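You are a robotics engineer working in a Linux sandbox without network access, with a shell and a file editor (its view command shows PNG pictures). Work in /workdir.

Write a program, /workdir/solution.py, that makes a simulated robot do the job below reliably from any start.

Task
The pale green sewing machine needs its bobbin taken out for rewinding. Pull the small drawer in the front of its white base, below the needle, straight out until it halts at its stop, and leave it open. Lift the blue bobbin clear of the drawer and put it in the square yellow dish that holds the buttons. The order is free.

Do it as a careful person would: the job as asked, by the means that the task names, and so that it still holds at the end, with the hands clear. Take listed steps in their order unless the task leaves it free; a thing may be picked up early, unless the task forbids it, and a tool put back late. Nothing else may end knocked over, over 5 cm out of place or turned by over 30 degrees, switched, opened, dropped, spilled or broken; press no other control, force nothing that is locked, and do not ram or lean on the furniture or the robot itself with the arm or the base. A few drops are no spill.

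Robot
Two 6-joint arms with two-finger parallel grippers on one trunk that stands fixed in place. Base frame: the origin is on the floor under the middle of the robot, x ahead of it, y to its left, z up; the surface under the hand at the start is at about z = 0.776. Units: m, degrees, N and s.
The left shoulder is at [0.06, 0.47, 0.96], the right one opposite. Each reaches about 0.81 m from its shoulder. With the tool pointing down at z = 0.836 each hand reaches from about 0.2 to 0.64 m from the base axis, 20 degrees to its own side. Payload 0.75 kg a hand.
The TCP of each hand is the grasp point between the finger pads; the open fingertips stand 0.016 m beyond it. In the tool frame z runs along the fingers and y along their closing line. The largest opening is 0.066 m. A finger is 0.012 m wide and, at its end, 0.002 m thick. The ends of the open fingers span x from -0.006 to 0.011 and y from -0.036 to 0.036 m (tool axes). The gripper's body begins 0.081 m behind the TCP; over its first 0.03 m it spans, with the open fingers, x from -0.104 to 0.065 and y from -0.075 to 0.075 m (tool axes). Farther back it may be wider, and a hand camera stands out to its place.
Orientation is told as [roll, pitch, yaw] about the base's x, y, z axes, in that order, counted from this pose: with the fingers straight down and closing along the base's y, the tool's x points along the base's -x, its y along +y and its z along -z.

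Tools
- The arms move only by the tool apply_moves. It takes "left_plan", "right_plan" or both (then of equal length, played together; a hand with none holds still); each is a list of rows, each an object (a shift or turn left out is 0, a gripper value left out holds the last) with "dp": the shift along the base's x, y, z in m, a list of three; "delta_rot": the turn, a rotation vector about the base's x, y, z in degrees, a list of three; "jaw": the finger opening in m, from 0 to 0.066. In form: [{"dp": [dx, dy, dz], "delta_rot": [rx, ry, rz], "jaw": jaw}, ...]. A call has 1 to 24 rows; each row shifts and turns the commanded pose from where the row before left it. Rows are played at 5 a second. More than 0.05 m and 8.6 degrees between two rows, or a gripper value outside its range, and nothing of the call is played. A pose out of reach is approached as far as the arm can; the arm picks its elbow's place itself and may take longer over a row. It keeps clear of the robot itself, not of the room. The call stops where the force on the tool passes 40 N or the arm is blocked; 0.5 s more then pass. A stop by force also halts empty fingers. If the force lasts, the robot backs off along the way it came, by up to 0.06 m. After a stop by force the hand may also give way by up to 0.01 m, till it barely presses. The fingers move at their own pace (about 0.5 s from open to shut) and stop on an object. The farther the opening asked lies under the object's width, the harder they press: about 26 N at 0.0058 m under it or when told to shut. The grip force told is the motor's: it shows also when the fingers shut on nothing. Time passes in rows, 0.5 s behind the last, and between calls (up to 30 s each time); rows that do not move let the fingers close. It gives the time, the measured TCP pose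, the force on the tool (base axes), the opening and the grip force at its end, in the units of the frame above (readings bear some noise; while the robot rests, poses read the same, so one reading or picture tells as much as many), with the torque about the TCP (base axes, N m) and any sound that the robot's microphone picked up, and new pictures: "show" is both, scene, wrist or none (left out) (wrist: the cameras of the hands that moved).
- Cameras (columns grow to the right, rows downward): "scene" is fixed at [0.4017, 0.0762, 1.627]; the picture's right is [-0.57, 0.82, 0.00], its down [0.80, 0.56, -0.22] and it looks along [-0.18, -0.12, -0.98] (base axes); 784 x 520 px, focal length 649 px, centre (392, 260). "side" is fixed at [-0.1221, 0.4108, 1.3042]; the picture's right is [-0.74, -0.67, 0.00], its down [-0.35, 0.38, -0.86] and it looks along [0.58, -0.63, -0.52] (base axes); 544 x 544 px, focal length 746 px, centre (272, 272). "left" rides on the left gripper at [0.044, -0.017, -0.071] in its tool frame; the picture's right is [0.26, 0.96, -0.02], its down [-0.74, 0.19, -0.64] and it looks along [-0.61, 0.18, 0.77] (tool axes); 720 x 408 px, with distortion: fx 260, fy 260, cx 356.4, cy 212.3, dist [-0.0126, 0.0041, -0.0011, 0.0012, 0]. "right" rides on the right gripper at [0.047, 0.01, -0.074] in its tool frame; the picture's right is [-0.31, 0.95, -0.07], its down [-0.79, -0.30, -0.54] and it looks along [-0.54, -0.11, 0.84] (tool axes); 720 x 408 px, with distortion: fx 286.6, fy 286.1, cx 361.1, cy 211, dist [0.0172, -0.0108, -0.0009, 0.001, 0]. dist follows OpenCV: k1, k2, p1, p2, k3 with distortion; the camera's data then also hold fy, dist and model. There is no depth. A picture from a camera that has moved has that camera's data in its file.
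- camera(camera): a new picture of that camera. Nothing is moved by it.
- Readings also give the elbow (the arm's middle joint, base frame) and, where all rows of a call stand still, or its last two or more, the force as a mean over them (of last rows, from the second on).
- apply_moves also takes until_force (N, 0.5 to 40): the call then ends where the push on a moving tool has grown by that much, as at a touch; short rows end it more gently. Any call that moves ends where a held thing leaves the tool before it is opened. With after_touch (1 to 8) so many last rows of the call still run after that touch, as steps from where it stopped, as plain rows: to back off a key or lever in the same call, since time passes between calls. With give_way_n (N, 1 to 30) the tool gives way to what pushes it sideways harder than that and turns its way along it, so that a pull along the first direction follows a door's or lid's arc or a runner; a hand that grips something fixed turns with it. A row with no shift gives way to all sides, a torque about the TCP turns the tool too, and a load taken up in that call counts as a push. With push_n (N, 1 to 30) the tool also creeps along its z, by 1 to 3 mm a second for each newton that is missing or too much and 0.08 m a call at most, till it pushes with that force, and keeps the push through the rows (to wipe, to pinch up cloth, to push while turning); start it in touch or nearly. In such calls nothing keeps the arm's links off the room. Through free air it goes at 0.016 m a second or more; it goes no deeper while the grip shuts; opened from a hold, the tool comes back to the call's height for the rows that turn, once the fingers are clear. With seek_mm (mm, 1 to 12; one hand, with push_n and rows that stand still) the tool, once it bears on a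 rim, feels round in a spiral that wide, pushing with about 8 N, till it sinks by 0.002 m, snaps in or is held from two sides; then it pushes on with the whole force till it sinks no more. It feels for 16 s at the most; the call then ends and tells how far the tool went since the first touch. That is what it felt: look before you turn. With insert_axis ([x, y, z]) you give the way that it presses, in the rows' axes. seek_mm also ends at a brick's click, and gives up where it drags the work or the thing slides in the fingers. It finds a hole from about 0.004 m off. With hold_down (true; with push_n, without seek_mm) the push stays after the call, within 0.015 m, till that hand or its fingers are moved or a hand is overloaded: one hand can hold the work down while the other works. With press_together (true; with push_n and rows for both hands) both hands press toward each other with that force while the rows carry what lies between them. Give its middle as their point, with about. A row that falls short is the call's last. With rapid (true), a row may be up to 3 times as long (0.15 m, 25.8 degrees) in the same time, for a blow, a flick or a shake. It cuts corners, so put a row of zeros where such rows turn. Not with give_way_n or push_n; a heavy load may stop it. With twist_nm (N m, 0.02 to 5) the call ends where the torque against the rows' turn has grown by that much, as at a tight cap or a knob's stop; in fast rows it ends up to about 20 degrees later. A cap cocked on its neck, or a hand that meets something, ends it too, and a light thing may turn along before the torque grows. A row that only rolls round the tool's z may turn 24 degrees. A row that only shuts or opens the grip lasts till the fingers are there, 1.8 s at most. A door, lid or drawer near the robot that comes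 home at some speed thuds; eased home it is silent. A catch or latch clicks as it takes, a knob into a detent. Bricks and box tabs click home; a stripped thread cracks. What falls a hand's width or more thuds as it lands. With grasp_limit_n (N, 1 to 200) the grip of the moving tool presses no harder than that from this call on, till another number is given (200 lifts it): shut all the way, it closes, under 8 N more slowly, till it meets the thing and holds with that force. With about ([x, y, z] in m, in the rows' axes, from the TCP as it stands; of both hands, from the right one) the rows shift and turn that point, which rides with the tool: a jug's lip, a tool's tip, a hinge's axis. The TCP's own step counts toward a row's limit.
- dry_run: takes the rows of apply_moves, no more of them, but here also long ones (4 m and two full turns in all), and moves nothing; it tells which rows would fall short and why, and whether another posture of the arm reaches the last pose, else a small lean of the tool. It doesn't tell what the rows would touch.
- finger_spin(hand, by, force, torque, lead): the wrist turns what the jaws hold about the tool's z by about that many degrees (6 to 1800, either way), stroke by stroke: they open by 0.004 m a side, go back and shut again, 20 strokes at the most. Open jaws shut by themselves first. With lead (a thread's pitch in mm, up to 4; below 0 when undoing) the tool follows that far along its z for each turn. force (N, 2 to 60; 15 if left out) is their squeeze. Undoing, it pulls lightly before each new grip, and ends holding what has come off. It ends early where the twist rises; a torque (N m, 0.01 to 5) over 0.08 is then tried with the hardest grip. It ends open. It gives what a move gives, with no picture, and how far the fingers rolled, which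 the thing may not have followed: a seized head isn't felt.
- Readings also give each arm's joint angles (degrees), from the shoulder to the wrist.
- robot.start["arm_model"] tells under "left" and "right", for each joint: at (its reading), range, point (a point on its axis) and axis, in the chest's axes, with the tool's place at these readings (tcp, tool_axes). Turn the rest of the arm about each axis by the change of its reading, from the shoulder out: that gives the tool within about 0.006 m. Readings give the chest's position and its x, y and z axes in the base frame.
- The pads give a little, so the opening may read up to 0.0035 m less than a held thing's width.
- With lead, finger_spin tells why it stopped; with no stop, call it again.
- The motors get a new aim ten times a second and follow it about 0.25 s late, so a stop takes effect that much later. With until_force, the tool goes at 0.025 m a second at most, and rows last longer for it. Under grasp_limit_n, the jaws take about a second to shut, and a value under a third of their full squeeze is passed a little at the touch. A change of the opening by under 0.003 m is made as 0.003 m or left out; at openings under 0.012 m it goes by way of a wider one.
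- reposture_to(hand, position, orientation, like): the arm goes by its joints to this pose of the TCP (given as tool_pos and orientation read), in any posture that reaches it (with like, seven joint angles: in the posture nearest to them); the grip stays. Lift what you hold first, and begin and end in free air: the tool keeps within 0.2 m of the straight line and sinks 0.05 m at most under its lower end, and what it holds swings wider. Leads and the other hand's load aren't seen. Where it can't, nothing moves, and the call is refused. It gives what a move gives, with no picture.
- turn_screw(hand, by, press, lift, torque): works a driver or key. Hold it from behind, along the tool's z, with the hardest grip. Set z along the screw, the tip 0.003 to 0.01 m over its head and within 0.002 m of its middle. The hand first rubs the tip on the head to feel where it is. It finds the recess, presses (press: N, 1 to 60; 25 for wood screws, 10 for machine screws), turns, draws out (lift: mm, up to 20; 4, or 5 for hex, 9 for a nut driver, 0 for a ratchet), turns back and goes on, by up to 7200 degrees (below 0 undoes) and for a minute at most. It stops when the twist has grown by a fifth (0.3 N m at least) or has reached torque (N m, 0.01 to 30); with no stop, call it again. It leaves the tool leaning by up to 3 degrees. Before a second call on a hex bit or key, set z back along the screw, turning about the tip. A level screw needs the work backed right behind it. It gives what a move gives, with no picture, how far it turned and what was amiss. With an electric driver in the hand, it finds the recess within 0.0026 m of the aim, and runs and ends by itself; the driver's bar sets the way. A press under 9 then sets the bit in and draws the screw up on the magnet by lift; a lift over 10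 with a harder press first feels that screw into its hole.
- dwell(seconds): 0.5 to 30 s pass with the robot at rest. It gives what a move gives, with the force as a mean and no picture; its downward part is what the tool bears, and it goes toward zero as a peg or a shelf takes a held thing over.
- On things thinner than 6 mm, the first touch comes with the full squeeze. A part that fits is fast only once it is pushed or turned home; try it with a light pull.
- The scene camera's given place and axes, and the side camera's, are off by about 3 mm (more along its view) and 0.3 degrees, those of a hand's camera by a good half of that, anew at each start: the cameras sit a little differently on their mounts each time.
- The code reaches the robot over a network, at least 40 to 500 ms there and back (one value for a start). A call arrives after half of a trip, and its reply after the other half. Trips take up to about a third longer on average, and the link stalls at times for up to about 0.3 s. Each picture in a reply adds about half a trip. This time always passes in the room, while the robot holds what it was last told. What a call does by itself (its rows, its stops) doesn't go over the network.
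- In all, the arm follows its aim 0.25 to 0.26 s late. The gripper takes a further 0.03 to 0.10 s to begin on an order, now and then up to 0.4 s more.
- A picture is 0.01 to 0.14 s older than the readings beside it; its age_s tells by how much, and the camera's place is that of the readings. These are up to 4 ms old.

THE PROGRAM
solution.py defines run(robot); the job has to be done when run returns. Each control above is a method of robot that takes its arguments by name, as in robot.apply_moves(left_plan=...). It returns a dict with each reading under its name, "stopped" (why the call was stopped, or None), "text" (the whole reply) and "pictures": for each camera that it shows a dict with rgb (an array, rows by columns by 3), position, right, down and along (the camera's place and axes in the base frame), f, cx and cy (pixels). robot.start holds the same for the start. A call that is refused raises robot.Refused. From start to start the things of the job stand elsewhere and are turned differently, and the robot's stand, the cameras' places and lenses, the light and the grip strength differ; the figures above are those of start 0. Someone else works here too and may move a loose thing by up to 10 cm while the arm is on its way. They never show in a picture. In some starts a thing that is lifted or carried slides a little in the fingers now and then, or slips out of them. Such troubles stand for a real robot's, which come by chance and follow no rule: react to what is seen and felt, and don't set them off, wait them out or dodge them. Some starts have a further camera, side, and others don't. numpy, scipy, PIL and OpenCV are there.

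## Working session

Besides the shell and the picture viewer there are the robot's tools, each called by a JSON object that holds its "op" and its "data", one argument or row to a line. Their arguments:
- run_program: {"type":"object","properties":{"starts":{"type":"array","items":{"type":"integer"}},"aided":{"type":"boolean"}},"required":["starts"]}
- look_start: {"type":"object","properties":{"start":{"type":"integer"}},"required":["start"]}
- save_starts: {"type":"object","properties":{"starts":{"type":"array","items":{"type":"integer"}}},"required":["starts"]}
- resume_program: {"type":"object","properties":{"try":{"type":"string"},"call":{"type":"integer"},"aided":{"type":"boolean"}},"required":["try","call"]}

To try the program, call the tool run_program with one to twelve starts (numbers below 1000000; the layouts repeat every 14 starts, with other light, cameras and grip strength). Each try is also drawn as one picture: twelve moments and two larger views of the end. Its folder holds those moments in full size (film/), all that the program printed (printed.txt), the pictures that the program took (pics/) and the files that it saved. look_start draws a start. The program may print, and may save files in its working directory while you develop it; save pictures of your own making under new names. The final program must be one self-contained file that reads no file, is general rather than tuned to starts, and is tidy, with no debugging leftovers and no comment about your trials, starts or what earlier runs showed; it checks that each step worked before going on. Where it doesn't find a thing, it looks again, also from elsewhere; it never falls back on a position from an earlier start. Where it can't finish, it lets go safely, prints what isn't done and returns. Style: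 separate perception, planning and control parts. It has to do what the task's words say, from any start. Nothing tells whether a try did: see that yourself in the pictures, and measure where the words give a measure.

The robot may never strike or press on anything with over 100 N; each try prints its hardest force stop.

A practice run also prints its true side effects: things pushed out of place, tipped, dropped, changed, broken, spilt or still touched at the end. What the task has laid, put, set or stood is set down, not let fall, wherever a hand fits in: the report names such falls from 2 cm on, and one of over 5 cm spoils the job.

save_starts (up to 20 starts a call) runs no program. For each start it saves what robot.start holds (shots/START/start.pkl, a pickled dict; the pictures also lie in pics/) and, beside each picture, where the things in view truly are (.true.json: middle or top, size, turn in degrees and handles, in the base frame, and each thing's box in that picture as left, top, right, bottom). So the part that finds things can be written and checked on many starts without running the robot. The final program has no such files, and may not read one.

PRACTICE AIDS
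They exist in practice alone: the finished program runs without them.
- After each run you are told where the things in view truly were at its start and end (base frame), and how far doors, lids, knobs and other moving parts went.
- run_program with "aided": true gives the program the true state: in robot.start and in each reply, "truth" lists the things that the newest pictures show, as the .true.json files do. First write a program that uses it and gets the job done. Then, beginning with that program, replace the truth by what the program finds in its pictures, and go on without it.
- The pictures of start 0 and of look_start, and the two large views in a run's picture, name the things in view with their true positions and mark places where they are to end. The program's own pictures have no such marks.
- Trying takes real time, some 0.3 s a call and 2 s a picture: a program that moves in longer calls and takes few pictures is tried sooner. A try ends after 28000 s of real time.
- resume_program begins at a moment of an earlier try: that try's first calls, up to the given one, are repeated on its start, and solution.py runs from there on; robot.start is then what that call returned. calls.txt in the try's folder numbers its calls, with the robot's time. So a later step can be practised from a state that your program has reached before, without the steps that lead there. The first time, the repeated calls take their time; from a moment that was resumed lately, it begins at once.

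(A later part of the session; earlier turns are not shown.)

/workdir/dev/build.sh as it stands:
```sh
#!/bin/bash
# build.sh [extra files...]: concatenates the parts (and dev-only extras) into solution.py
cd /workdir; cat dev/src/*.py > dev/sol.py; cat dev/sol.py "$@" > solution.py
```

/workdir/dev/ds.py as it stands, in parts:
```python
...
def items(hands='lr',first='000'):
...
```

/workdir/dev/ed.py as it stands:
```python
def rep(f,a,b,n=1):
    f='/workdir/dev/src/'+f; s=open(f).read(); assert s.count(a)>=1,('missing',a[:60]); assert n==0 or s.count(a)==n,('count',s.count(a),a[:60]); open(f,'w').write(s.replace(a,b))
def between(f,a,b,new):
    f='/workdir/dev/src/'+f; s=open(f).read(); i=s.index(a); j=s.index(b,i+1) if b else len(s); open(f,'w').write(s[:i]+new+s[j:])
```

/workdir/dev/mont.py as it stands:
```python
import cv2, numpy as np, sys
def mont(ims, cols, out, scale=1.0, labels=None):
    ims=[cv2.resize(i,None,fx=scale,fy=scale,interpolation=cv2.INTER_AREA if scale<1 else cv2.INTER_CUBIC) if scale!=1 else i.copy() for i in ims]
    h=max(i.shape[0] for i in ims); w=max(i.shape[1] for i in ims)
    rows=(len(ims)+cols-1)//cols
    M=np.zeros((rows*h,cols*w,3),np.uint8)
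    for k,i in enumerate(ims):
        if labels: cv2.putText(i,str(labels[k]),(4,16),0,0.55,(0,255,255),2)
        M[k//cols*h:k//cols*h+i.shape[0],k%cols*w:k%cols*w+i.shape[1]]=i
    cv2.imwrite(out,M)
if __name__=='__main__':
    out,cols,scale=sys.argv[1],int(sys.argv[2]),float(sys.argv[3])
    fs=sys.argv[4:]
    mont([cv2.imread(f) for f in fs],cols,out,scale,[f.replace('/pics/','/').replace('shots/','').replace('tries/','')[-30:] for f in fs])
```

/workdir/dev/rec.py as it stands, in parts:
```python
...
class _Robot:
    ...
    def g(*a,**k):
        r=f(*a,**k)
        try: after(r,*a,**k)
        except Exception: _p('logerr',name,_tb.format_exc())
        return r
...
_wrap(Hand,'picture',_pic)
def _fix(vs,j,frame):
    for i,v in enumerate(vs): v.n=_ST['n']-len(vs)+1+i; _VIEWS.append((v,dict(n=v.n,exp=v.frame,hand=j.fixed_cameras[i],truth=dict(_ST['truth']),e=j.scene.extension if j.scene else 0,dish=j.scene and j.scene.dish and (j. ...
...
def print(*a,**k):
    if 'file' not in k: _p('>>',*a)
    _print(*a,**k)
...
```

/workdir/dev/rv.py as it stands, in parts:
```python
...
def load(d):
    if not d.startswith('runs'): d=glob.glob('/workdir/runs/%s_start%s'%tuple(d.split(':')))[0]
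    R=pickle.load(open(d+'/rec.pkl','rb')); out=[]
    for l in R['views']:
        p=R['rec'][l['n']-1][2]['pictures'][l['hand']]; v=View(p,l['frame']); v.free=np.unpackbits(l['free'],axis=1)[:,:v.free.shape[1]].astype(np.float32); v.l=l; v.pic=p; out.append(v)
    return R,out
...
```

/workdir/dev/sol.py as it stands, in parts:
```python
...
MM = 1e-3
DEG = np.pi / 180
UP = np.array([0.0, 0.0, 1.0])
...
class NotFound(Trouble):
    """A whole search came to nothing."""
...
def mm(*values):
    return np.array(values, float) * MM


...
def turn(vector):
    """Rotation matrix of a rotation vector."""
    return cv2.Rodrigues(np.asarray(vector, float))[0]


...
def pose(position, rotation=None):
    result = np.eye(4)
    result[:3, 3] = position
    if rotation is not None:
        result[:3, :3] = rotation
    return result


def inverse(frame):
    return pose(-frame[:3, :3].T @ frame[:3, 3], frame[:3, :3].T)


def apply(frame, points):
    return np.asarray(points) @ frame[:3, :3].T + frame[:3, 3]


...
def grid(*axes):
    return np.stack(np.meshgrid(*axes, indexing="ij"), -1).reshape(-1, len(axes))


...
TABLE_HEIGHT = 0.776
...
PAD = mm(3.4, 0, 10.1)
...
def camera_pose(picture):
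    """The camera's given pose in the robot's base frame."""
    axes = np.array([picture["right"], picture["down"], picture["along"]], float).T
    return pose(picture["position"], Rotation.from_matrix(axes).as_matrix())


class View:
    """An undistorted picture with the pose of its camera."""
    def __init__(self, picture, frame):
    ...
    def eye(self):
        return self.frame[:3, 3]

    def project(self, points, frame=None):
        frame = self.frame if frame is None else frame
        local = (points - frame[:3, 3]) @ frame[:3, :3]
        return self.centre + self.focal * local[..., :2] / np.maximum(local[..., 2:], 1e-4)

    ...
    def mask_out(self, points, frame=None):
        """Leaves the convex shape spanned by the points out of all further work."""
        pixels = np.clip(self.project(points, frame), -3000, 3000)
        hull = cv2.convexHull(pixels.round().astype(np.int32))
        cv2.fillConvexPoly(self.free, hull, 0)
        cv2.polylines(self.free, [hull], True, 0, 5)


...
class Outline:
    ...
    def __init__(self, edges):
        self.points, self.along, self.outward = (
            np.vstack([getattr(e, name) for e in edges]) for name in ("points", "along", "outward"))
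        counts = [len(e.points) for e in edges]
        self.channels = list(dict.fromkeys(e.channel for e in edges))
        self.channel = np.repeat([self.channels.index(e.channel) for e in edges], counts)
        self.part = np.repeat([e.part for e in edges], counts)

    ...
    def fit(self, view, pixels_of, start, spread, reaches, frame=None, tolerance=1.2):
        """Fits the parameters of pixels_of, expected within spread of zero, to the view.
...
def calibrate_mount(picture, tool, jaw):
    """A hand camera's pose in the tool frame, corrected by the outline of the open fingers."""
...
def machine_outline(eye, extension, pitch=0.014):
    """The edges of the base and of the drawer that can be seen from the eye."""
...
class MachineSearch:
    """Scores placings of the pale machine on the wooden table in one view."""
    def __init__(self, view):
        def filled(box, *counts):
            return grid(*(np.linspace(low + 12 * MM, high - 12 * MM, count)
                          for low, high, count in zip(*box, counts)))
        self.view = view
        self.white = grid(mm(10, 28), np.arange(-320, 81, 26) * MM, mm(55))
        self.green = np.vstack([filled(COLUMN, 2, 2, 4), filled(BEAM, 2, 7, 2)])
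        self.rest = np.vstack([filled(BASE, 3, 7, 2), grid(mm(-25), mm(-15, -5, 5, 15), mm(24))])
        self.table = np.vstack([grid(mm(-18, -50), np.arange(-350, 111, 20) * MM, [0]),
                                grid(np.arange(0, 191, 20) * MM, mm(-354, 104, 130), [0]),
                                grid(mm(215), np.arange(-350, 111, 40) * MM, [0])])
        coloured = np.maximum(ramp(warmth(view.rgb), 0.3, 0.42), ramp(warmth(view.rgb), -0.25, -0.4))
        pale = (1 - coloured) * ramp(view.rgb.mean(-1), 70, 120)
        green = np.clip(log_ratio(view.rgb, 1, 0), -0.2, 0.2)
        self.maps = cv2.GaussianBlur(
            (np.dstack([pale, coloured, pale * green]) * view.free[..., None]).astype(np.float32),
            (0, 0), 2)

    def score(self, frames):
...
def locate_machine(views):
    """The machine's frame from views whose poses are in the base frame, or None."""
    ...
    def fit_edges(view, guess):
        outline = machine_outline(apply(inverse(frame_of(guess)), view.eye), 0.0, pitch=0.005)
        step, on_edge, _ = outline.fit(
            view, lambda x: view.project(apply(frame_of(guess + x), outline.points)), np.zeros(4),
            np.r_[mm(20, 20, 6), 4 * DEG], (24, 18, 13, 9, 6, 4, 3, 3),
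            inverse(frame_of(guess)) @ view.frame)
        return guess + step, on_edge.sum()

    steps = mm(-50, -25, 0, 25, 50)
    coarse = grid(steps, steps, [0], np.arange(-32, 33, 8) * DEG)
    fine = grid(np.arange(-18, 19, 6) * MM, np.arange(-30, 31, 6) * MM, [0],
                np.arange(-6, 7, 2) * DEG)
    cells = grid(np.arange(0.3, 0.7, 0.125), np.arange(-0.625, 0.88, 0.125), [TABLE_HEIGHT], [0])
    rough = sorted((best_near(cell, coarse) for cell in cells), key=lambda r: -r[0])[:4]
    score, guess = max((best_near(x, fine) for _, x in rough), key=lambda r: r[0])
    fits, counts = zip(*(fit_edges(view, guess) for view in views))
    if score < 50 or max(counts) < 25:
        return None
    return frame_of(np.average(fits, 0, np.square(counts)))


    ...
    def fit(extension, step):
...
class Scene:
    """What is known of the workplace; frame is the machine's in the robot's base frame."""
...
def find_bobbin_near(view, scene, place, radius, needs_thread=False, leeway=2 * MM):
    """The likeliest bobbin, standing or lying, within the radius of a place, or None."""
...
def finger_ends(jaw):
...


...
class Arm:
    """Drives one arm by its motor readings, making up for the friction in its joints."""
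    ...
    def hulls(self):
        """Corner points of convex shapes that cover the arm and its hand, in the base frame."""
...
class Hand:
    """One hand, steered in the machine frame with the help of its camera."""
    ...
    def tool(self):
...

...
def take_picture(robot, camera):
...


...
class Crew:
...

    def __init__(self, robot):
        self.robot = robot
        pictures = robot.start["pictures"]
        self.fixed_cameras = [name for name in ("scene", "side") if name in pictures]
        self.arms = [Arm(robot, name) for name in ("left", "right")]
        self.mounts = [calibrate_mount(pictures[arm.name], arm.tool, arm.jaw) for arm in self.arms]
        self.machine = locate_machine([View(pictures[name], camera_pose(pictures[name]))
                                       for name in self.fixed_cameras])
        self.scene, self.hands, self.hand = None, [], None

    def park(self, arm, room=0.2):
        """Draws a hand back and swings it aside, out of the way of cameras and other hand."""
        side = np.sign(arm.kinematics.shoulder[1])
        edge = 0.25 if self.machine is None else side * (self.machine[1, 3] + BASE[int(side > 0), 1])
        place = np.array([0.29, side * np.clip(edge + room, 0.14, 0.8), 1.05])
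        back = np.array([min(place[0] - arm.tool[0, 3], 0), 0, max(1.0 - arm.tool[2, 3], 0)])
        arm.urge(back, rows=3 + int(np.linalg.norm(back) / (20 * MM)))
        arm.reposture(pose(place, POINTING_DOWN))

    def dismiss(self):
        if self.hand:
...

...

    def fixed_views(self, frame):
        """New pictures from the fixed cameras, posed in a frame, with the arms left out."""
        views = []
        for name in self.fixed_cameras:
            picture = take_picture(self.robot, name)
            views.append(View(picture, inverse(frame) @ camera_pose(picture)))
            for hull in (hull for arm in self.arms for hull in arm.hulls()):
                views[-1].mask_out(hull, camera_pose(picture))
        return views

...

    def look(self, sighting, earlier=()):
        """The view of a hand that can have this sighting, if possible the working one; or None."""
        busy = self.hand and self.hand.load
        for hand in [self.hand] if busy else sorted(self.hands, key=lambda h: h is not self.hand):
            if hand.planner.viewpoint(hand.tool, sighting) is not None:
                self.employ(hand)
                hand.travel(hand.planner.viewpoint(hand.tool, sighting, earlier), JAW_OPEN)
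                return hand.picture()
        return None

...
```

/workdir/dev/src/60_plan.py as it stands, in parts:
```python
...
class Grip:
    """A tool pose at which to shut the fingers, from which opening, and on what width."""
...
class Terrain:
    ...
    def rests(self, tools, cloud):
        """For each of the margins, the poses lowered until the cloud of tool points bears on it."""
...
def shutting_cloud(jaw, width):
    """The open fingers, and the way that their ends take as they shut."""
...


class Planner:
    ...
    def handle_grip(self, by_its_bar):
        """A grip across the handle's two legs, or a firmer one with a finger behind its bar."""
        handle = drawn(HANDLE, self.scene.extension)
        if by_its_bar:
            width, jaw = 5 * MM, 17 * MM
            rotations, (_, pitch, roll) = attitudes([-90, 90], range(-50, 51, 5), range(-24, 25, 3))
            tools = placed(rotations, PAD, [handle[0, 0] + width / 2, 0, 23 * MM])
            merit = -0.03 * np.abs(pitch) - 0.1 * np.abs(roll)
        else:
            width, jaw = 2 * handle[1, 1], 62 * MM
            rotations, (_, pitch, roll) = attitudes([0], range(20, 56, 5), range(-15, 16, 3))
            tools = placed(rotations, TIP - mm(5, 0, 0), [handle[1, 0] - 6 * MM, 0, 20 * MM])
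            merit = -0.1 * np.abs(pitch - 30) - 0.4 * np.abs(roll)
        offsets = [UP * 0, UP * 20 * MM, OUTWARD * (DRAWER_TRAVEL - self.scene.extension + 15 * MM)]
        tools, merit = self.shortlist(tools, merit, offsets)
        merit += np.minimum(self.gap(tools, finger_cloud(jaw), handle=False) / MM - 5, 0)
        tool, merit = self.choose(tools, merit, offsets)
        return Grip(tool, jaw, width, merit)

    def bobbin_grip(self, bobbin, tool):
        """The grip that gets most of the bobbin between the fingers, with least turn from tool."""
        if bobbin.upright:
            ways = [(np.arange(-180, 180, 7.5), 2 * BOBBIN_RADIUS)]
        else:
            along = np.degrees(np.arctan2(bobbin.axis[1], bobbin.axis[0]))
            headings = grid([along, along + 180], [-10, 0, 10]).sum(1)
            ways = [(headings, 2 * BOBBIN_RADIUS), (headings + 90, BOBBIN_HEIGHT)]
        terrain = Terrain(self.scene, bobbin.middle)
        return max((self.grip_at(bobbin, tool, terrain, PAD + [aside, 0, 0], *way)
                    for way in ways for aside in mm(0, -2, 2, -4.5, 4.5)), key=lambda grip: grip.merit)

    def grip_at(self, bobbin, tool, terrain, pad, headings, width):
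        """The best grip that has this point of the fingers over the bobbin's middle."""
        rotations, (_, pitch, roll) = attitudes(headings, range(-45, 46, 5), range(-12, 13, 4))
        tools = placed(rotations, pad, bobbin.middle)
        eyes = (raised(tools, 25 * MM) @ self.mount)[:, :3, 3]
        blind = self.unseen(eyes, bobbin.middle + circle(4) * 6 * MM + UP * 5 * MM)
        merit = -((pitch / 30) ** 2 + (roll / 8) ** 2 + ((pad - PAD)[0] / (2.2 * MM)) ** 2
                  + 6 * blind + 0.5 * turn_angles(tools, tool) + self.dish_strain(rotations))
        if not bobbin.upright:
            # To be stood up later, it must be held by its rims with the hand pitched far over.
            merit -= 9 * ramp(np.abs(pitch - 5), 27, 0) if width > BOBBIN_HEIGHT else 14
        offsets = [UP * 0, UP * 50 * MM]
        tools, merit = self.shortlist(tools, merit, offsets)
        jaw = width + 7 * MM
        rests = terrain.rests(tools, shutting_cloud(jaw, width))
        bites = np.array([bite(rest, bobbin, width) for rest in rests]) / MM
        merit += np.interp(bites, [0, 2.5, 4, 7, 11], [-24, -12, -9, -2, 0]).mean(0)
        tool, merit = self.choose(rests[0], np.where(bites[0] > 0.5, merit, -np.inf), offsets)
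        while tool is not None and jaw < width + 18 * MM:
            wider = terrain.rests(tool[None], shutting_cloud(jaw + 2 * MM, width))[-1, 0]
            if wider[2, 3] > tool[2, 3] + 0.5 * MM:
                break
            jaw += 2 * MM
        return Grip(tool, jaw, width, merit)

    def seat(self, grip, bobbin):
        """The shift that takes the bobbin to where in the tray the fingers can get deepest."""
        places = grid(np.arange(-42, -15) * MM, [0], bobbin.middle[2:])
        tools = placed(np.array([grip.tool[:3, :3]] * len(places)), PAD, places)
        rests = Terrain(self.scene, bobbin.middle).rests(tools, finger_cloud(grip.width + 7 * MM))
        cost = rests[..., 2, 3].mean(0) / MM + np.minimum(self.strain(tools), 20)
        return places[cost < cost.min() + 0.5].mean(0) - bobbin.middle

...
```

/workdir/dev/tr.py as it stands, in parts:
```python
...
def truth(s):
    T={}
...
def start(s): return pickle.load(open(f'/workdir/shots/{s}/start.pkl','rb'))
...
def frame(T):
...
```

```bash
cd /workdir/dev && cat > tmp.py <<'EOF'
import sys,glob,pickle; sys.path.insert(0,'/workdir/dev')
import sol; from sol import *
from tr import truth,start,frame
np.set_printoptions(suppress=True,precision=2,linewidth=200)
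def frames_of(c):
    F=np.tile(np.eye(4),(len(c),1,1)); F[:,:3,3]=c[:,:3]; F[:,:3,:3]=Rotation.from_rotvec(c[:,3:]*UP).as_matrix(); return F
frame_of=lambda x: pose(x[:3], turn(UP * x[3]))
def fit_edges(view, guess):
    outline = machine_outline(apply(inverse(frame_of(guess)), view.eye), 0.0, pitch=0.005)
    step, on_edge, shown = outline.fit(
        view, lambda x: view.project(apply(frame_of(guess + x), outline.points)), np.zeros(4),
        np.r_[mm(20, 20, 6), 4 * DEG], (24, 18, 13, 9, 6, 4, 3, 3),
        inverse(frame_of(guess)) @ view.frame)
    return on_edge.sum(),shown.sum()
steps=mm(-50,-25,0,25,50); coarse=grid(steps,steps,[0],np.arange(-32,33,8)*DEG)
fine=grid(np.arange(-18,19,6)*MM,np.arange(-30,31,6)*MM,[0],np.arange(-6,7,2)*DEG)
cells=grid(np.arange(0.3,0.7,0.125),np.arange(-0.625,0.88,0.125),[TABLE_HEIGHT],[0])
class Rb: pass
T=[];F=[]
for s in list(range(0,60)):
    d=start(s); M=frame(truth(s)); rb=Rb(); rb.start=d; arms=[Arm(rb,n) for n in('left','right')]
    for c in ('scene','side'):
        if c not in d['pictures']: continue
        v=View(d['pictures'][c],camera_pose(d['pictures'][c]))
        for a in arms:
            for h in a.hulls(): v.mask_out(h)
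        S=MachineSearch(v)
        def bn(x,o):
            sc=S.score(frames_of(x+o)); return sc.max(),(x+o)[sc.argmax()]
        r=[bn(x,coarse) for x in cells]
        t=bn(np.r_[M[:2,3],TABLE_HEIGHT,np.arctan2(M[1,0],M[0,0])],fine)
        f=max((q for q in r if np.linalg.norm(q[1][:2]-M[:2,3])>.12),key=lambda q:q[0]); f=bn(f[1],fine)
        T.append((s,c=='side',t[0],*fit_edges(v,t[1]))); F.append((s,c=='side',f[0],*fit_edges(v,f[1]),np.linalg.norm(f[1][:2]-M[:2,3])*1000))
T=np.array(T);F=np.array(F)
print(len(T),'n side',T[:,1].sum())
print('true lowest share'); print(T[np.argsort(T[:,3]/np.maximum(T[:,4],1))][:14])
print('true lowest count, scene'); A=T[T[:,1]==0]; print(A[np.argsort(A[:,3])][:8])
print('false highest share'); G=F[F[:,3]>20]; print(G[np.argsort(-G[:,3]/np.maximum(G[:,4],1))][:14])
print('false wins',[(int(a[0]),int(a[1]),int(a[2]),int(b[2])) for a,b in zip(T,F) if b[2]>a[2]-10])
EOF
python tmp.py
```

```text
120 n side 60.0
true lowest share
[[  8.     1.     2.12   0.     0.  ]
 [ 46.     1.     0.     0.     0.  ]
 [  4.     0.    67.86   9.    46.  ]
 [ 32.     0.    82.76   8.    26.  ]
 [ 48.     1.   135.99  23.    74.  ]
 [ 27.     0.    81.98  12.    33.  ]
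 [  0.     0.   141.83  31.    49.  ]
 [  6.     1.   120.98  13.    20.  ]
 [ 40.     0.   109.1   26.    36.  ]
 [  4.     1.    33.27   8.    11.  ]
 [ 17.     1.   117.53  24.    32.  ]
 [ 56.     0.   165.71  41.    52.  ]
 [ 59.     0.   226.47  57.    72.  ]
 [ 25.     0.   171.13  47.    59.  ]]
true lowest count, scene
[[ 32.     0.    82.76   8.    26.  ]
 [  4.     0.    67.86   9.    46.  ]
 [ 37.     0.    55.44  10.    11.  ]
 [ 27.     0.    81.98  12.    33.  ]
 [ 40.     0.   109.1   26.    36.  ]
 [ 47.     0.    93.06  26.    27.  ]
 [ 33.     0.    91.25  27.    28.  ]
 [ 11.     0.    98.96  31.    33.  ]]
false highest share
[[  7.     0.   153.89  46.    49.   122.56]
 [ 23.     0.    78.21  32.    36.   140.55]
 [ 57.     0.   121.99  31.    36.   166.93]
 [ 46.     0.    60.85  35.    42.   163.83]
 [ 58.     1.   112.5   24.    29.   134.71]
 [ 21.     0.   148.41  33.    40.    91.73]
 [  8.     0.    47.54  25.    31.   683.41]
 [ 51.     0.   152.16  51.    64.    90.75]
 [  9.     0.   155.8   36.    46.    91.19]
 [ 42.     0.   114.14  28.    36.   123.69]
 [ 18.     0.    88.38  27.    35.   166.2 ]
 [  5.     1.   106.46  40.    53.   113.98]
 [  0.     0.   130.8   30.    40.    96.56]
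 [ 25.     0.   140.91  35.    47.   127.82]]
false wins [(4, 0, 67, 70), (4, 1, 33, 42), (7, 1, 53, 84), (8, 1, 2, 98), (9, 1, 62, 57), (10, 0, 105, 97), (11, 0, 98, 102), (16, 1, 17, 86), (18, 1, 28, 48), (19, 0, 116, 108), (23, 0, 79, 78), (27, 0, 81, 97), (27, 1, 68, 111), (28, 1, 86, 124), (32, 0, 82, 90), (33, 0, 91, 98), (37, 0, 55, 55), (39, 1, 126, 137), (40, 1, 24, 63), (46, 1, 0, 56), (47, 0, 93, 96), (47, 1, 58, 80), (49, 0, 135, 138), (50, 1, 62, 61), (52, 1, 52, 74), (53, 0, 100, 104), (58, 1, 110, 112)]
```

```bash
cd /workdir/dev && cat > tmp.py <<'EOF'
from ed import *
rep('20_machine.py','''        self.maps = cv2.GaussianBlur(
            (np.dstack([pale, coloured, pale * green]) * view.free[..., None]).astype(np.float32),
            (0, 0), 2)
''','''        self.maps = cv2.GaussianBlur(np.float32(np.dstack([pale, coloured, pale * green])), (0, 0), 2)
''')
rep('20_machine.py','''        step, on_edge, _ = outline.fit(
            view, lambda x: view.project(apply(frame_of(guess + x)''','''        step, on_edge, shown = outline.fit(
            view, lambda x: view.project(apply(frame_of(guess + x)''')
rep('20_machine.py','''        return guess + step, on_edge.sum()
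''','''        return guess + step, on_edge.sum() * (on_edge.sum() > 0.65 * shown.sum())
''')
rep('20_machine.py','''    if score < 50 or max(counts) < 25:
''','''    if score < 100 * np.sqrt(len(views)) or max(counts) < 35:
''')
between('80_job.py','    def __init__(self, robot):\n        self.robot = robot\n        pictures','    def park(','''    def __init__(self, robot):
        self.robot = robot
        pictures = robot.start["pictures"]
        self.fixed_cameras = [name for name in ("scene", "side") if name in pictures]
        self.arms = [Arm(robot, name) for name in ("left", "right")]
        self.mounts = [calibrate_mount(pictures[arm.name], arm.tool, arm.jaw) for arm in self.arms]
        self.first_views = [self.without_arms(pictures[name]) for name in self.fixed_cameras]
        self.machine = locate_machine(self.first_views)
        self.scene, self.hands, self.hand = None, [], None

''')
between('80_job.py','    def fixed_views(self, frame):','    def look(self','''    def without_arms(self, picture, frame=np.eye(4)):
        """The picture as a view posed in a frame, with the arms left out."""
        view = View(picture, inverse(frame) @ camera_pose(picture))
        for hull in (hull for arm in self.arms for hull in arm.hulls()):
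            view.mask_out(hull, camera_pose(picture))
        return view

    def fixed_views(self, frame=np.eye(4)):
        return [self.without_arms(take_picture(self.robot, name), frame) for name in self.fixed_cameras]

    def survey(self):
        """Finds the machine, with the arms moved aside in one way after another."""
        self.dismiss()
        views, self.first_views = self.first_views, []
        for attempt, room in enumerate((0.2, 0.0, 0.4, -0.25)):
            for arm in self.arms:
                self.park(arm, room)
                if attempt:
                    picture = take_picture(self.robot, arm.name)
                    views.append(View(picture, camera_pose(picture)))
            views += self.fixed_views()
            machine = locate_machine(views)
            if machine is not None:
                self.machine, self.scene = machine, Scene(machine)
                self.hands = [Hand(*parts, self.scene) for parts in zip(self.arms, self.mounts)]
                return
        raise NotFound("the sewing machine was not found")

''')
EOF
python tmp.py && sed -i 's/^def _fix(vs,j,frame):/def _fix(vs,j,frame=None):/' rec.py && ./build.sh dev/rec.py && cat > t_loc.py <<'EOF'
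import sys,glob,pickle; sys.path.insert(0,'/workdir/dev')
import sol; from sol import *
from tr import truth,start,frame
from rv import load
class Rb: pass
def masked(d,c):
    rb=Rb(); rb.start=d; v=View(d['pictures'][c],camera_pose(d['pictures'][c]))
    for n in('left','right'):
        for h in Arm(rb,n).hulls(): v.mask_out(h)
    return v
def e(views,M):
    F=locate_machine(views)
    return ' None' if F is None else '%5.0f'%(np.linalg.norm(F[:2,3]-M[:2,3])*1000)
if 'runs' in sys.argv:
  for d in sorted(glob.glob('/workdir/runs/01[1-9]_start*')):
    s=int(d.split('start')[1])
    try: R,V=load(d.replace('/workdir/runs/','').replace('_start',':'))
    except Exception as x: continue
    M=R['M'] if R.get('M') is not None else frame(truth(s%14)); a=[masked(R['start'],c) for c in('scene','side')]
    fx=[v for v in V if v.l['hand'] in('scene','side')][:2]
    for v in fx: v.frame=camera_pose(v.pic)
    print(d[-12:],'scene',e([a[0],fx[0]],M),'both',e(a+fx,M),'parked scene',e(fx[:1],M),'parked',e(fx,M))
else:
  for s in range(60):
    d=start(s);M=frame(truth(s)); a=[masked(d,c) for c in('scene','side')]
    print(s,e(a[:1],M),e(a,M),end=' | ' if s%5<4 else '\n')
EOF
python t_loc.py & python t_loc.py runs > /tmp/o.txt; wait; cat /tmp/o.txt
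```

```text
0     3     2 | 1     5     2 | 2     5     7 | 3     6     7 | 4  None  None
5     3     3 | 6     3     3 | 7     4     1 | 8     6     6 | 9     4     1
10     2     1 | 11  None     1 | 12     7     3 | 13     7     2 | 14     1     2
15     7     3 | 16    13    12 | 17     4     3 | 18    11    11 | 19     5     4
20     5     4 | 21     4     4 | 22     4     1 | 23     2     3 | 24     3     4
25     3     4 | 26     3     2 | 27  None    13 | 28     3     3 | 29    10    13
30     5     6 | 31     0     1 | 32  None     1 | 33  None     4 | 34     6     3
35     1     1 | 36     4     4 | 37  None     3 | 38    14    12 | 39    10     9
40  None  None | 41     5     4 | 42     2     1 | 43     8     8 | 44     4     7
45     7     7 | 46     6     7 | 47  None  None | 48     4     3 | 49     4     1
50     3     3 | 51     1     1 | 52     5     5 | 53     8     9 | 54     8     6
55     6     4 | 56     8     2 | 57     8     7 | 58     7    11 | 59     9     7
s/011_start0 scene     5 both     2 parked scene     5 parked     2
/011_start11 scene     4 both     2 parked scene     4 parked     3
/011_start13 scene     7 both     3 parked scene     7 parked     6
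s/011_start3 scene     6 both     5 parked scene     6 parked     4
s/011_start4 scene     4 both     4 parked scene     4 parked     4
s/011_start5 scene     3 both     3 parked scene     3 parked     3
s/011_start7 scene     4 both     1 parked scene     4 parked     1
s/011_start8 scene     6 both     6 parked scene     6 parked     6
s/013_start0 scene     5 both     2 parked scene     5 parked     2
/013_start10 scene     3 both     2 parked scene     4 parked     3
/013_start13 scene     7 both     3 parked scene     7 parked     6
s/013_start3 scene     6 both     5 parked scene     6 parked     4
s/013_start5 scene     3 both     3 parked scene     3 parked     3
s/013_start7 scene     4 both     1 parked scene     4 parked     1
/014_start15 scene     7 both     5 parked scene     7 parked     7
/014_start16 scene    10 both    12 parked scene    10 parked    13
/014_start18 scene    10 both     9 parked scene     9 parked     9
/014_start20 scene     5 both     4 parked scene     5 parked     4
/014_start22 scene     4 both     1 parked scene     4 parked     1
/014_start23 scene     1 both     1 parked scene     1 parked     1
/014_start25 scene     3 both     4 parked scene     3 parked     4
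/014_start26 scene     3 both     1 parked scene     4 parked     3
015_start101 scene  None both    11 parked scene  None parked  None
015_start103 scene     6 both     5 parked scene     6 parked     6
015_start105 scene     4 both     3 parked scene     4 parked     3
015_start107 scene     1 both     1 parked scene     0 parked     1
015_start109 scene     3 both     2 parked scene     3 parked     2
015_start111 scene     6 both     8 parked scene     6 parked     6
```

```bash
cd /workdir && for r in 013_start5 015_start101 015_start105 015_start111 015_start103 015_start107 015_start109 013_start7 013_start0 013_start10 013_start13 013_start3 014_start15 014_start20; do echo "$r"; grep -B4 "shut (7,)" runs/$r/log.txt | grep "descended\|shut" | sed 's/  */ /g' | paste - - | cut -c1-150; done; grep -h "bobbin_grip" runs/015_start111/log.txt | grep -v None
```

```text
013_start5
 46 descended (-30.8 13.5 28.9) miss (0.2 -0.7 0.0)	 48 shut (7,) -> 24.1 6.9 (-32.2 14.6 28.3)
 69 descended (-31.9 13.6 30.3) miss (0.4 -0.7 -0.3)	 71 shut (7,) -> 19.8 4.8 (-30.3 13.2 29.1)
 96 descended (-27.1 -1.0 26.8) miss (2.0 -1.4 -0.2)	 98 shut (7,) -> 19.4 8.2 (-25.5 -1.1 26.5)
122 descended (-21.7 3.2 25.8) miss (-0.4 -1.0 -1.8)	124 shut (7,) -> 19.1 8.9 (-21.8 2.3 23.8)
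015_start101
 72 descended (-17.8 9.3 29.8) miss (-0.4 0.0 -0.8)	 74 shut (7,) -> 23.5 5.4 (-19.5 15.4 28.7)
 93 descended (-18.2 13.8 31.3) miss (0.1 -0.4 -0.1)	 95 shut (7,) -> 19.0 8.9 (-18.1 13.5 30.9)
119 descended (-27.6 -1.2 23.3) miss (0.3 0.9 0.1)	121 shut (7,) -> 19.7 7.8 (-27.9 -0.9 23.0)
015_start105
 47 descended (-25.0 -11.4 30.4) miss (-0.7 -0.4 0.1)	 49 shut (7,) -> 22.8 5.0 (-28.4 -14.9 29.6)
 75 descended (-26.0 -14.8 32.9) miss (-0.9 0.1 -0.2)	 77 shut (7,) -> 19.1 4.4 (-26.5 -14.2 31.7)
100 descended (-23.7 2.3 24.8) miss (-0.0 -0.4 0.4)	102 shut (7,) -> 20.4 6.2 (-24.7 2.1 23.4)
015_start111
 43 descended (-13.5 10.0 28.4) miss (-0.7 -0.5 -1.6)	 45 shut (7,) -> 24.4 5.4 (-17.5 14.2 27.6)
 62 descended (-15.5 13.8 29.5) miss (-0.3 -1.1 -0.2)	 64 shut (7,) -> 22.8 6.3 (-18.6 14.8 26.7)
 84 descended (-14.7 14.1 31.0) miss (-0.0 0.1 0.3)	 86 shut (7,) -> 20.5 4.9 (-15.5 12.8 28.4)
104 descended (-18.9 -1.1 25.6) miss (-0.3 -0.2 0.5)	106 shut (7,) -> 19.8 5.8 (-18.3 -1.2 25.3)
015_start103
 54 descended (-30.8 13.2 28.9) miss (-0.5 0.8 0.2)	 56 shut (7,) -> 19.8 6.3 (-30.3 12.6 29.1)
 83 descended (-21.0 -0.6 24.3) miss (-0.7 -0.5 -1.0)	 85 shut (7,) -> 19.1 4.6 (-21.2 -1.4 23.2)
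015_start107
 45 descended (-35.2 -1.5 22.8) miss (-0.4 -0.6 0.5)	 47 shut (7,) -> 19.2 6.6 (-35.1 -1.6 22.3)
015_start109
 52 descended (-34.1 5.8 22.5) miss (0.1 -0.0 -0.6)	 54 shut (7,) -> 19.2 6.2 (-34.1 5.7 21.7)
013_start7
 52 descended (-25.2 -11.9 31.3) miss (-0.5 1.9 0.4)	 54 shut (7,) -> 18.9 7.2 (-24.6 -12.7 31.3)
 76 descended (-23.5 1.8 25.3) miss (0.9 -1.1 -0.4)	 78 shut (7,) -> 19.6 6.2 (-22.3 0.5 25.0)
013_start0
 47 descended (-27.7 11.2 29.3) miss (0.9 -0.6 0.5)	 49 shut (7,) -> 20.4 4.6 (-24.2 14.0 29.9)
 71 descended (-19.5 3.4 22.4) miss (-0.3 1.0 -0.0)	 73 shut (7,) -> 20.8 4.8 (-19.8 4.4 22.4)
013_start10
 48 descended (-21.9 -7.9 28.2) miss (0.9 -0.2 0.3)	 50 shut (7,) -> 20.4 9.0 (-21.8 -8.4 27.5)
 74 descended (-19.4 -0.8 23.3) miss (-0.4 0.1 -0.7)	 76 shut (7,) -> 20.0 8.2 (-19.0 -1.1 23.1)
013_start13
 49 descended (-13.4 10.1 28.4) miss (-0.2 -0.5 0.2)	 51 shut (7,) -> 19.2 8.3 (-14.3 11.0 29.2)
 71 descended (-21.0 1.6 22.4) miss (-0.1 -0.4 0.2)	 73 shut (7,) -> 19.8 4.2 (-20.3 0.4 22.6)
013_start3
 47 descended (-17.8 9.2 28.8) miss (-0.3 -0.9 0.1)	 49 shut (7,) -> 19.3 6.3 (-17.4 12.9 29.6)
 72 descended (-24.1 2.2 21.8) miss (-0.7 1.3 -0.0)	 74 shut (7,) -> 19.3 4.8 (-25.1 3.4 21.2)
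014_start15
 51 descended (-19.6 -9.7 28.4) miss (-0.8 -1.8 0.5)	 53 shut (7,) -> 19.2 7.7 (-18.9 -13.4 29.3)
 72 descended (-17.7 -5.9 21.4) miss (0.8 0.8 -0.4)	 74 shut (7,) -> 0.6 0.1 (-17.0 -5.0 21.0)
100 descended (-37.3 -4.9 19.9) miss (3.0 0.1 0.8)	102 shut (7,) -> 20.5 8.3 (-34.5 -4.6 20.7)
014_start20
 50 descended (-24.7 10.7 28.3) miss (0.1 1.4 0.6)	 52 shut (7,) -> 19.9 5.6 (-23.5 11.4 28.7)
 72 descended (-18.2 3.6 24.4) miss (-0.7 -1.6 0.3)	 74 shut (7,) -> 19.3 5.5 (-17.8 3.4 24.6)
  8 bobbin_grip L h-15 p30 r-4 jaw 26.2 merit -15.1
  8 bobbin_grip R h-0 p30 r0 jaw 30.2 merit -2.0
 32 bobbin_grip L h-15 p35 r0 jaw 34.2 merit -27.7
 32 bobbin_grip R h-172 p-15 r-8 jaw 38.2 merit -15.1
 32 bobbin_grip R h-172 p-15 r-8 jaw 38.2 merit -15.1
 51 bobbin_grip L h-22 p35 r0 jaw 26.2 merit -27.6
 51 bobbin_grip R h172 p-10 r-12 jaw 38.2 merit -15.4
 51 bobbin_grip R h172 p-10 r-12 jaw 38.2 merit -15.4
 70 bobbin_grip L h-15 p35 r0 jaw 26.2 merit -27.6
 70 bobbin_grip R h172 p-10 r-12 jaw 38.2 merit -15.5
 70 bobbin_grip R h172 p-10 r-12 jaw 38.2 merit -15.5
 93 bobbin_grip L h-7 p35 r-4 jaw 28.2 merit -14.2
 93 bobbin_grip R h180 p-20 r0 jaw 28.2 merit -1.3
 93 bobbin_grip R h180 p-20 r0 jaw 28.2 merit -1.3
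129 bobbin_grip L h-15 p30 r-4 jaw 26.2 merit -14.5
129 bobbin_grip R h-165 p-15 r0 jaw 28.2 merit -1.2
```

```bash
cd /workdir/dev && cat > tmp.py <<'EOF'
from ed import *
between('60_plan.py','        while tool is not None and jaw < width + 18 * MM:','    def seat(','''        return Grip(tool, jaw, width, merit)

    def widen(self, grip, terrain):
        """Opens the grip further, as long as it gets as deep and no finger passes the tray's wall."""
        in_tray = self.scene.in_tray(apply(grip.tool, PAD))
        for jaw in grip.jaw + np.arange(2, 13, 2) * MM:
            rest = terrain.rests(grip.tool[None], shutting_cloud(jaw, grip.width))[-1, 0]
            astride = self.scene.in_tray(apply(grip.tool, finger_ends(jaw))) != in_tray
            if astride.any() or rest[2, 3] > grip.tool[2, 3] + 0.5 * MM:
                break
            grip.jaw = jaw

''')
rep('60_plan.py','''        return max((self.grip_at(bobbin, tool, terrain, PAD + [aside, 0, 0], *way)
                    for way in ways for aside in mm(0, -2, 2, -4.5, 4.5)), key=lambda grip: grip.merit)
''','''        grip = max((self.grip_at(bobbin, tool, terrain, PAD + [aside, 0, 0], *way)
                    for way in ways for aside in mm(0, -2, 2, -4.5, 4.5)), key=lambda g: g.merit)
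        if grip.tool is not None:
            self.widen(grip, terrain)
        return grip
''')
EOF
python tmp.py && ./build.sh dev/rec.py && cat t_tray.py ds.py
```

```text
from ds import *
src=open('/workdir/dev/sol.py').read()
def variant(*reps):
    s=src
    for a,b in reps: assert a in s,a; s=s.replace(a,b)
    g={'__name__':'sol'}; exec(s,g); return g
C=('circle(8) * 4.2','circle(16) * 4.2'); B=('circle(5) * 1.3','circle(6) * 1.6'); X=('lightness(bore).mean(1,','lightness(bore).max(1,')
VS={'now':variant(),'C':variant(C),'CB':variant(C,B),'CX':variant(C,X)}
res={k:[] for k in VS}
for v,o in items('lr','010'):
    S=o['scene']; p=o['bob']
    if o['ext']<.04 or p[2]>.023 or o['jaw']<.022 or np.linalg.norm(v.eye)>.22 or abs(v.eye[1])>.12: continue
    if np.allclose(o['frame'],o['exp']) and not S.in_tray(p): continue
    top=p+circle(8)*.005+UP*.006; vis=(v.colours(top)[1]&~hidden(v.eye,top,S.screens())).mean()
    m=grid(np.arange(-46,-4,1.)*MM,np.arange(-17,17.1,1.)*MM,[.021]); d=np.linalg.norm(m-p,axis=1)
    for k,g in VS.items():
        L=g['Placings'](v,S,m,np.tile(UP,(len(m),1))).standing_likeness(False)
        res[k].append((L[d<.005].max() if (d<.005).any() and vis>.9 else np.nan,L[d>.008].max()))
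for k,r in res.items():
    r=np.array(r); print(k,len(r),'TP',np.nanpercentile(r[:,0],[0,2,5,10,25,50]).round(2),'FP',np.percentile(r[:,1],[50,90,95,98,100]).round(2),'wrong',(r[:,1]>r[:,0]).sum())
import sys,pickle; sys.path.insert(0,'/workdir/dev')
from sol import *
from mont import mont
def items(hands='lr',first='000'):
    for o in pickle.load(open('/workdir/dev/set.pkl','rb')):
        if o['hand'][0] not in hands or o['run'][5:8]<first: continue
        v=View(o['pic'],o['frame']); v.free=np.unpackbits(o['free'],axis=1)[:,:v.free.shape[1]].astype(np.float32)
        T=o['T']; iM=inverse(o['M']); d=T['button saucer']
        o['bob']=apply(iM,T['fitted bobbin']['centre']); o['tilt']=T['fitted bobbin'].get('tilt'); o['dishc']=apply(iM,d['centre'])*[1,1,0]
        o['ext']=T['sewing machine bobbin drawer']['now']; o['name']='%s:%s %d'%(o['run'][5:8],o['run'].split('start')[1],o['n'])
        o['scene']=Scene(o['M'],o['ext'],o['dish'] and Dish(*o['dish']))
        yield v,o
def patch(v,p,half=0.022,size=110):
    c=v.project(p[None])[0]; r=half*v.focal[0]/np.linalg.norm(v.eye-p); s=2*r/size
    return cv2.warpAffine(v.rgb[...,::-1],np.array([[s,0,c[0]-r],[0,s,c[1]-r]]),(size,size),flags=cv2.WARP_INVERSE_MAP|cv2.INTER_CUBIC).clip(0,255).astype(np.uint8)
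def blues():
    for o in pickle.load(open('/workdir/dev/blue.pkl','rb')):
        v=View.__new__(View); v.rgb=np.float32(o['rgb']); v.free=np.float32(o['free']); v.centre,v.focal,v.frame=o['centre'],o['focal'],o['frame']
        yield v,Scene(np.eye(4),o['e'],Dish(*o['dish'])),o
```

```bash
cd /workdir/dev && cat > t_tray.py <<'EOF'
from ds import *
tp=[];fp=[];bad=[]
for v,o in items('lr','010'):
    S=o['scene']; p=o['bob']
    if o['ext']<.04 or o['jaw']<.05 or np.linalg.norm(v.eye)>.22 or abs(v.eye[1])>.12: continue
    if np.allclose(o['frame'],o['exp']): continue
    b=find_bobbin_near(v,S,mm(-24,0,0),24*MM)
    if S.in_tray(p) and p[2]<.023:
        e=np.linalg.norm(b.middle-p)*1000 if b else 99; tp.append((b.certainty if b else 0,e))
        if e>2.5 or b.certainty<.52: bad.append((o['name'],round(e,1),b and round(b.certainty,2),b and b.upright))
    elif not S.in_tray(p): fp.append(b.certainty if b else 0)
tp=np.array(tp); print(len(tp),np.percentile(tp[:,0],[0,5,25,50]).round(2),np.percentile(tp[:,1],[50,90,100]).round(1),bad); print(len(fp),np.sort(fp)[-6:])
EOF
python t_tray.py
```

```text
60 [0.   0.37 0.84 0.92] [ 0.6  1.5 99. ] [('011:0 62', 99, None, None), ('011:0 64', 99, None, None), ('011:5 71', np.float64(1.4), np.float64(0.39), np.True_), ('011:5 74', 99, None, None)]
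79 [0 0 0 0 0 0]
```

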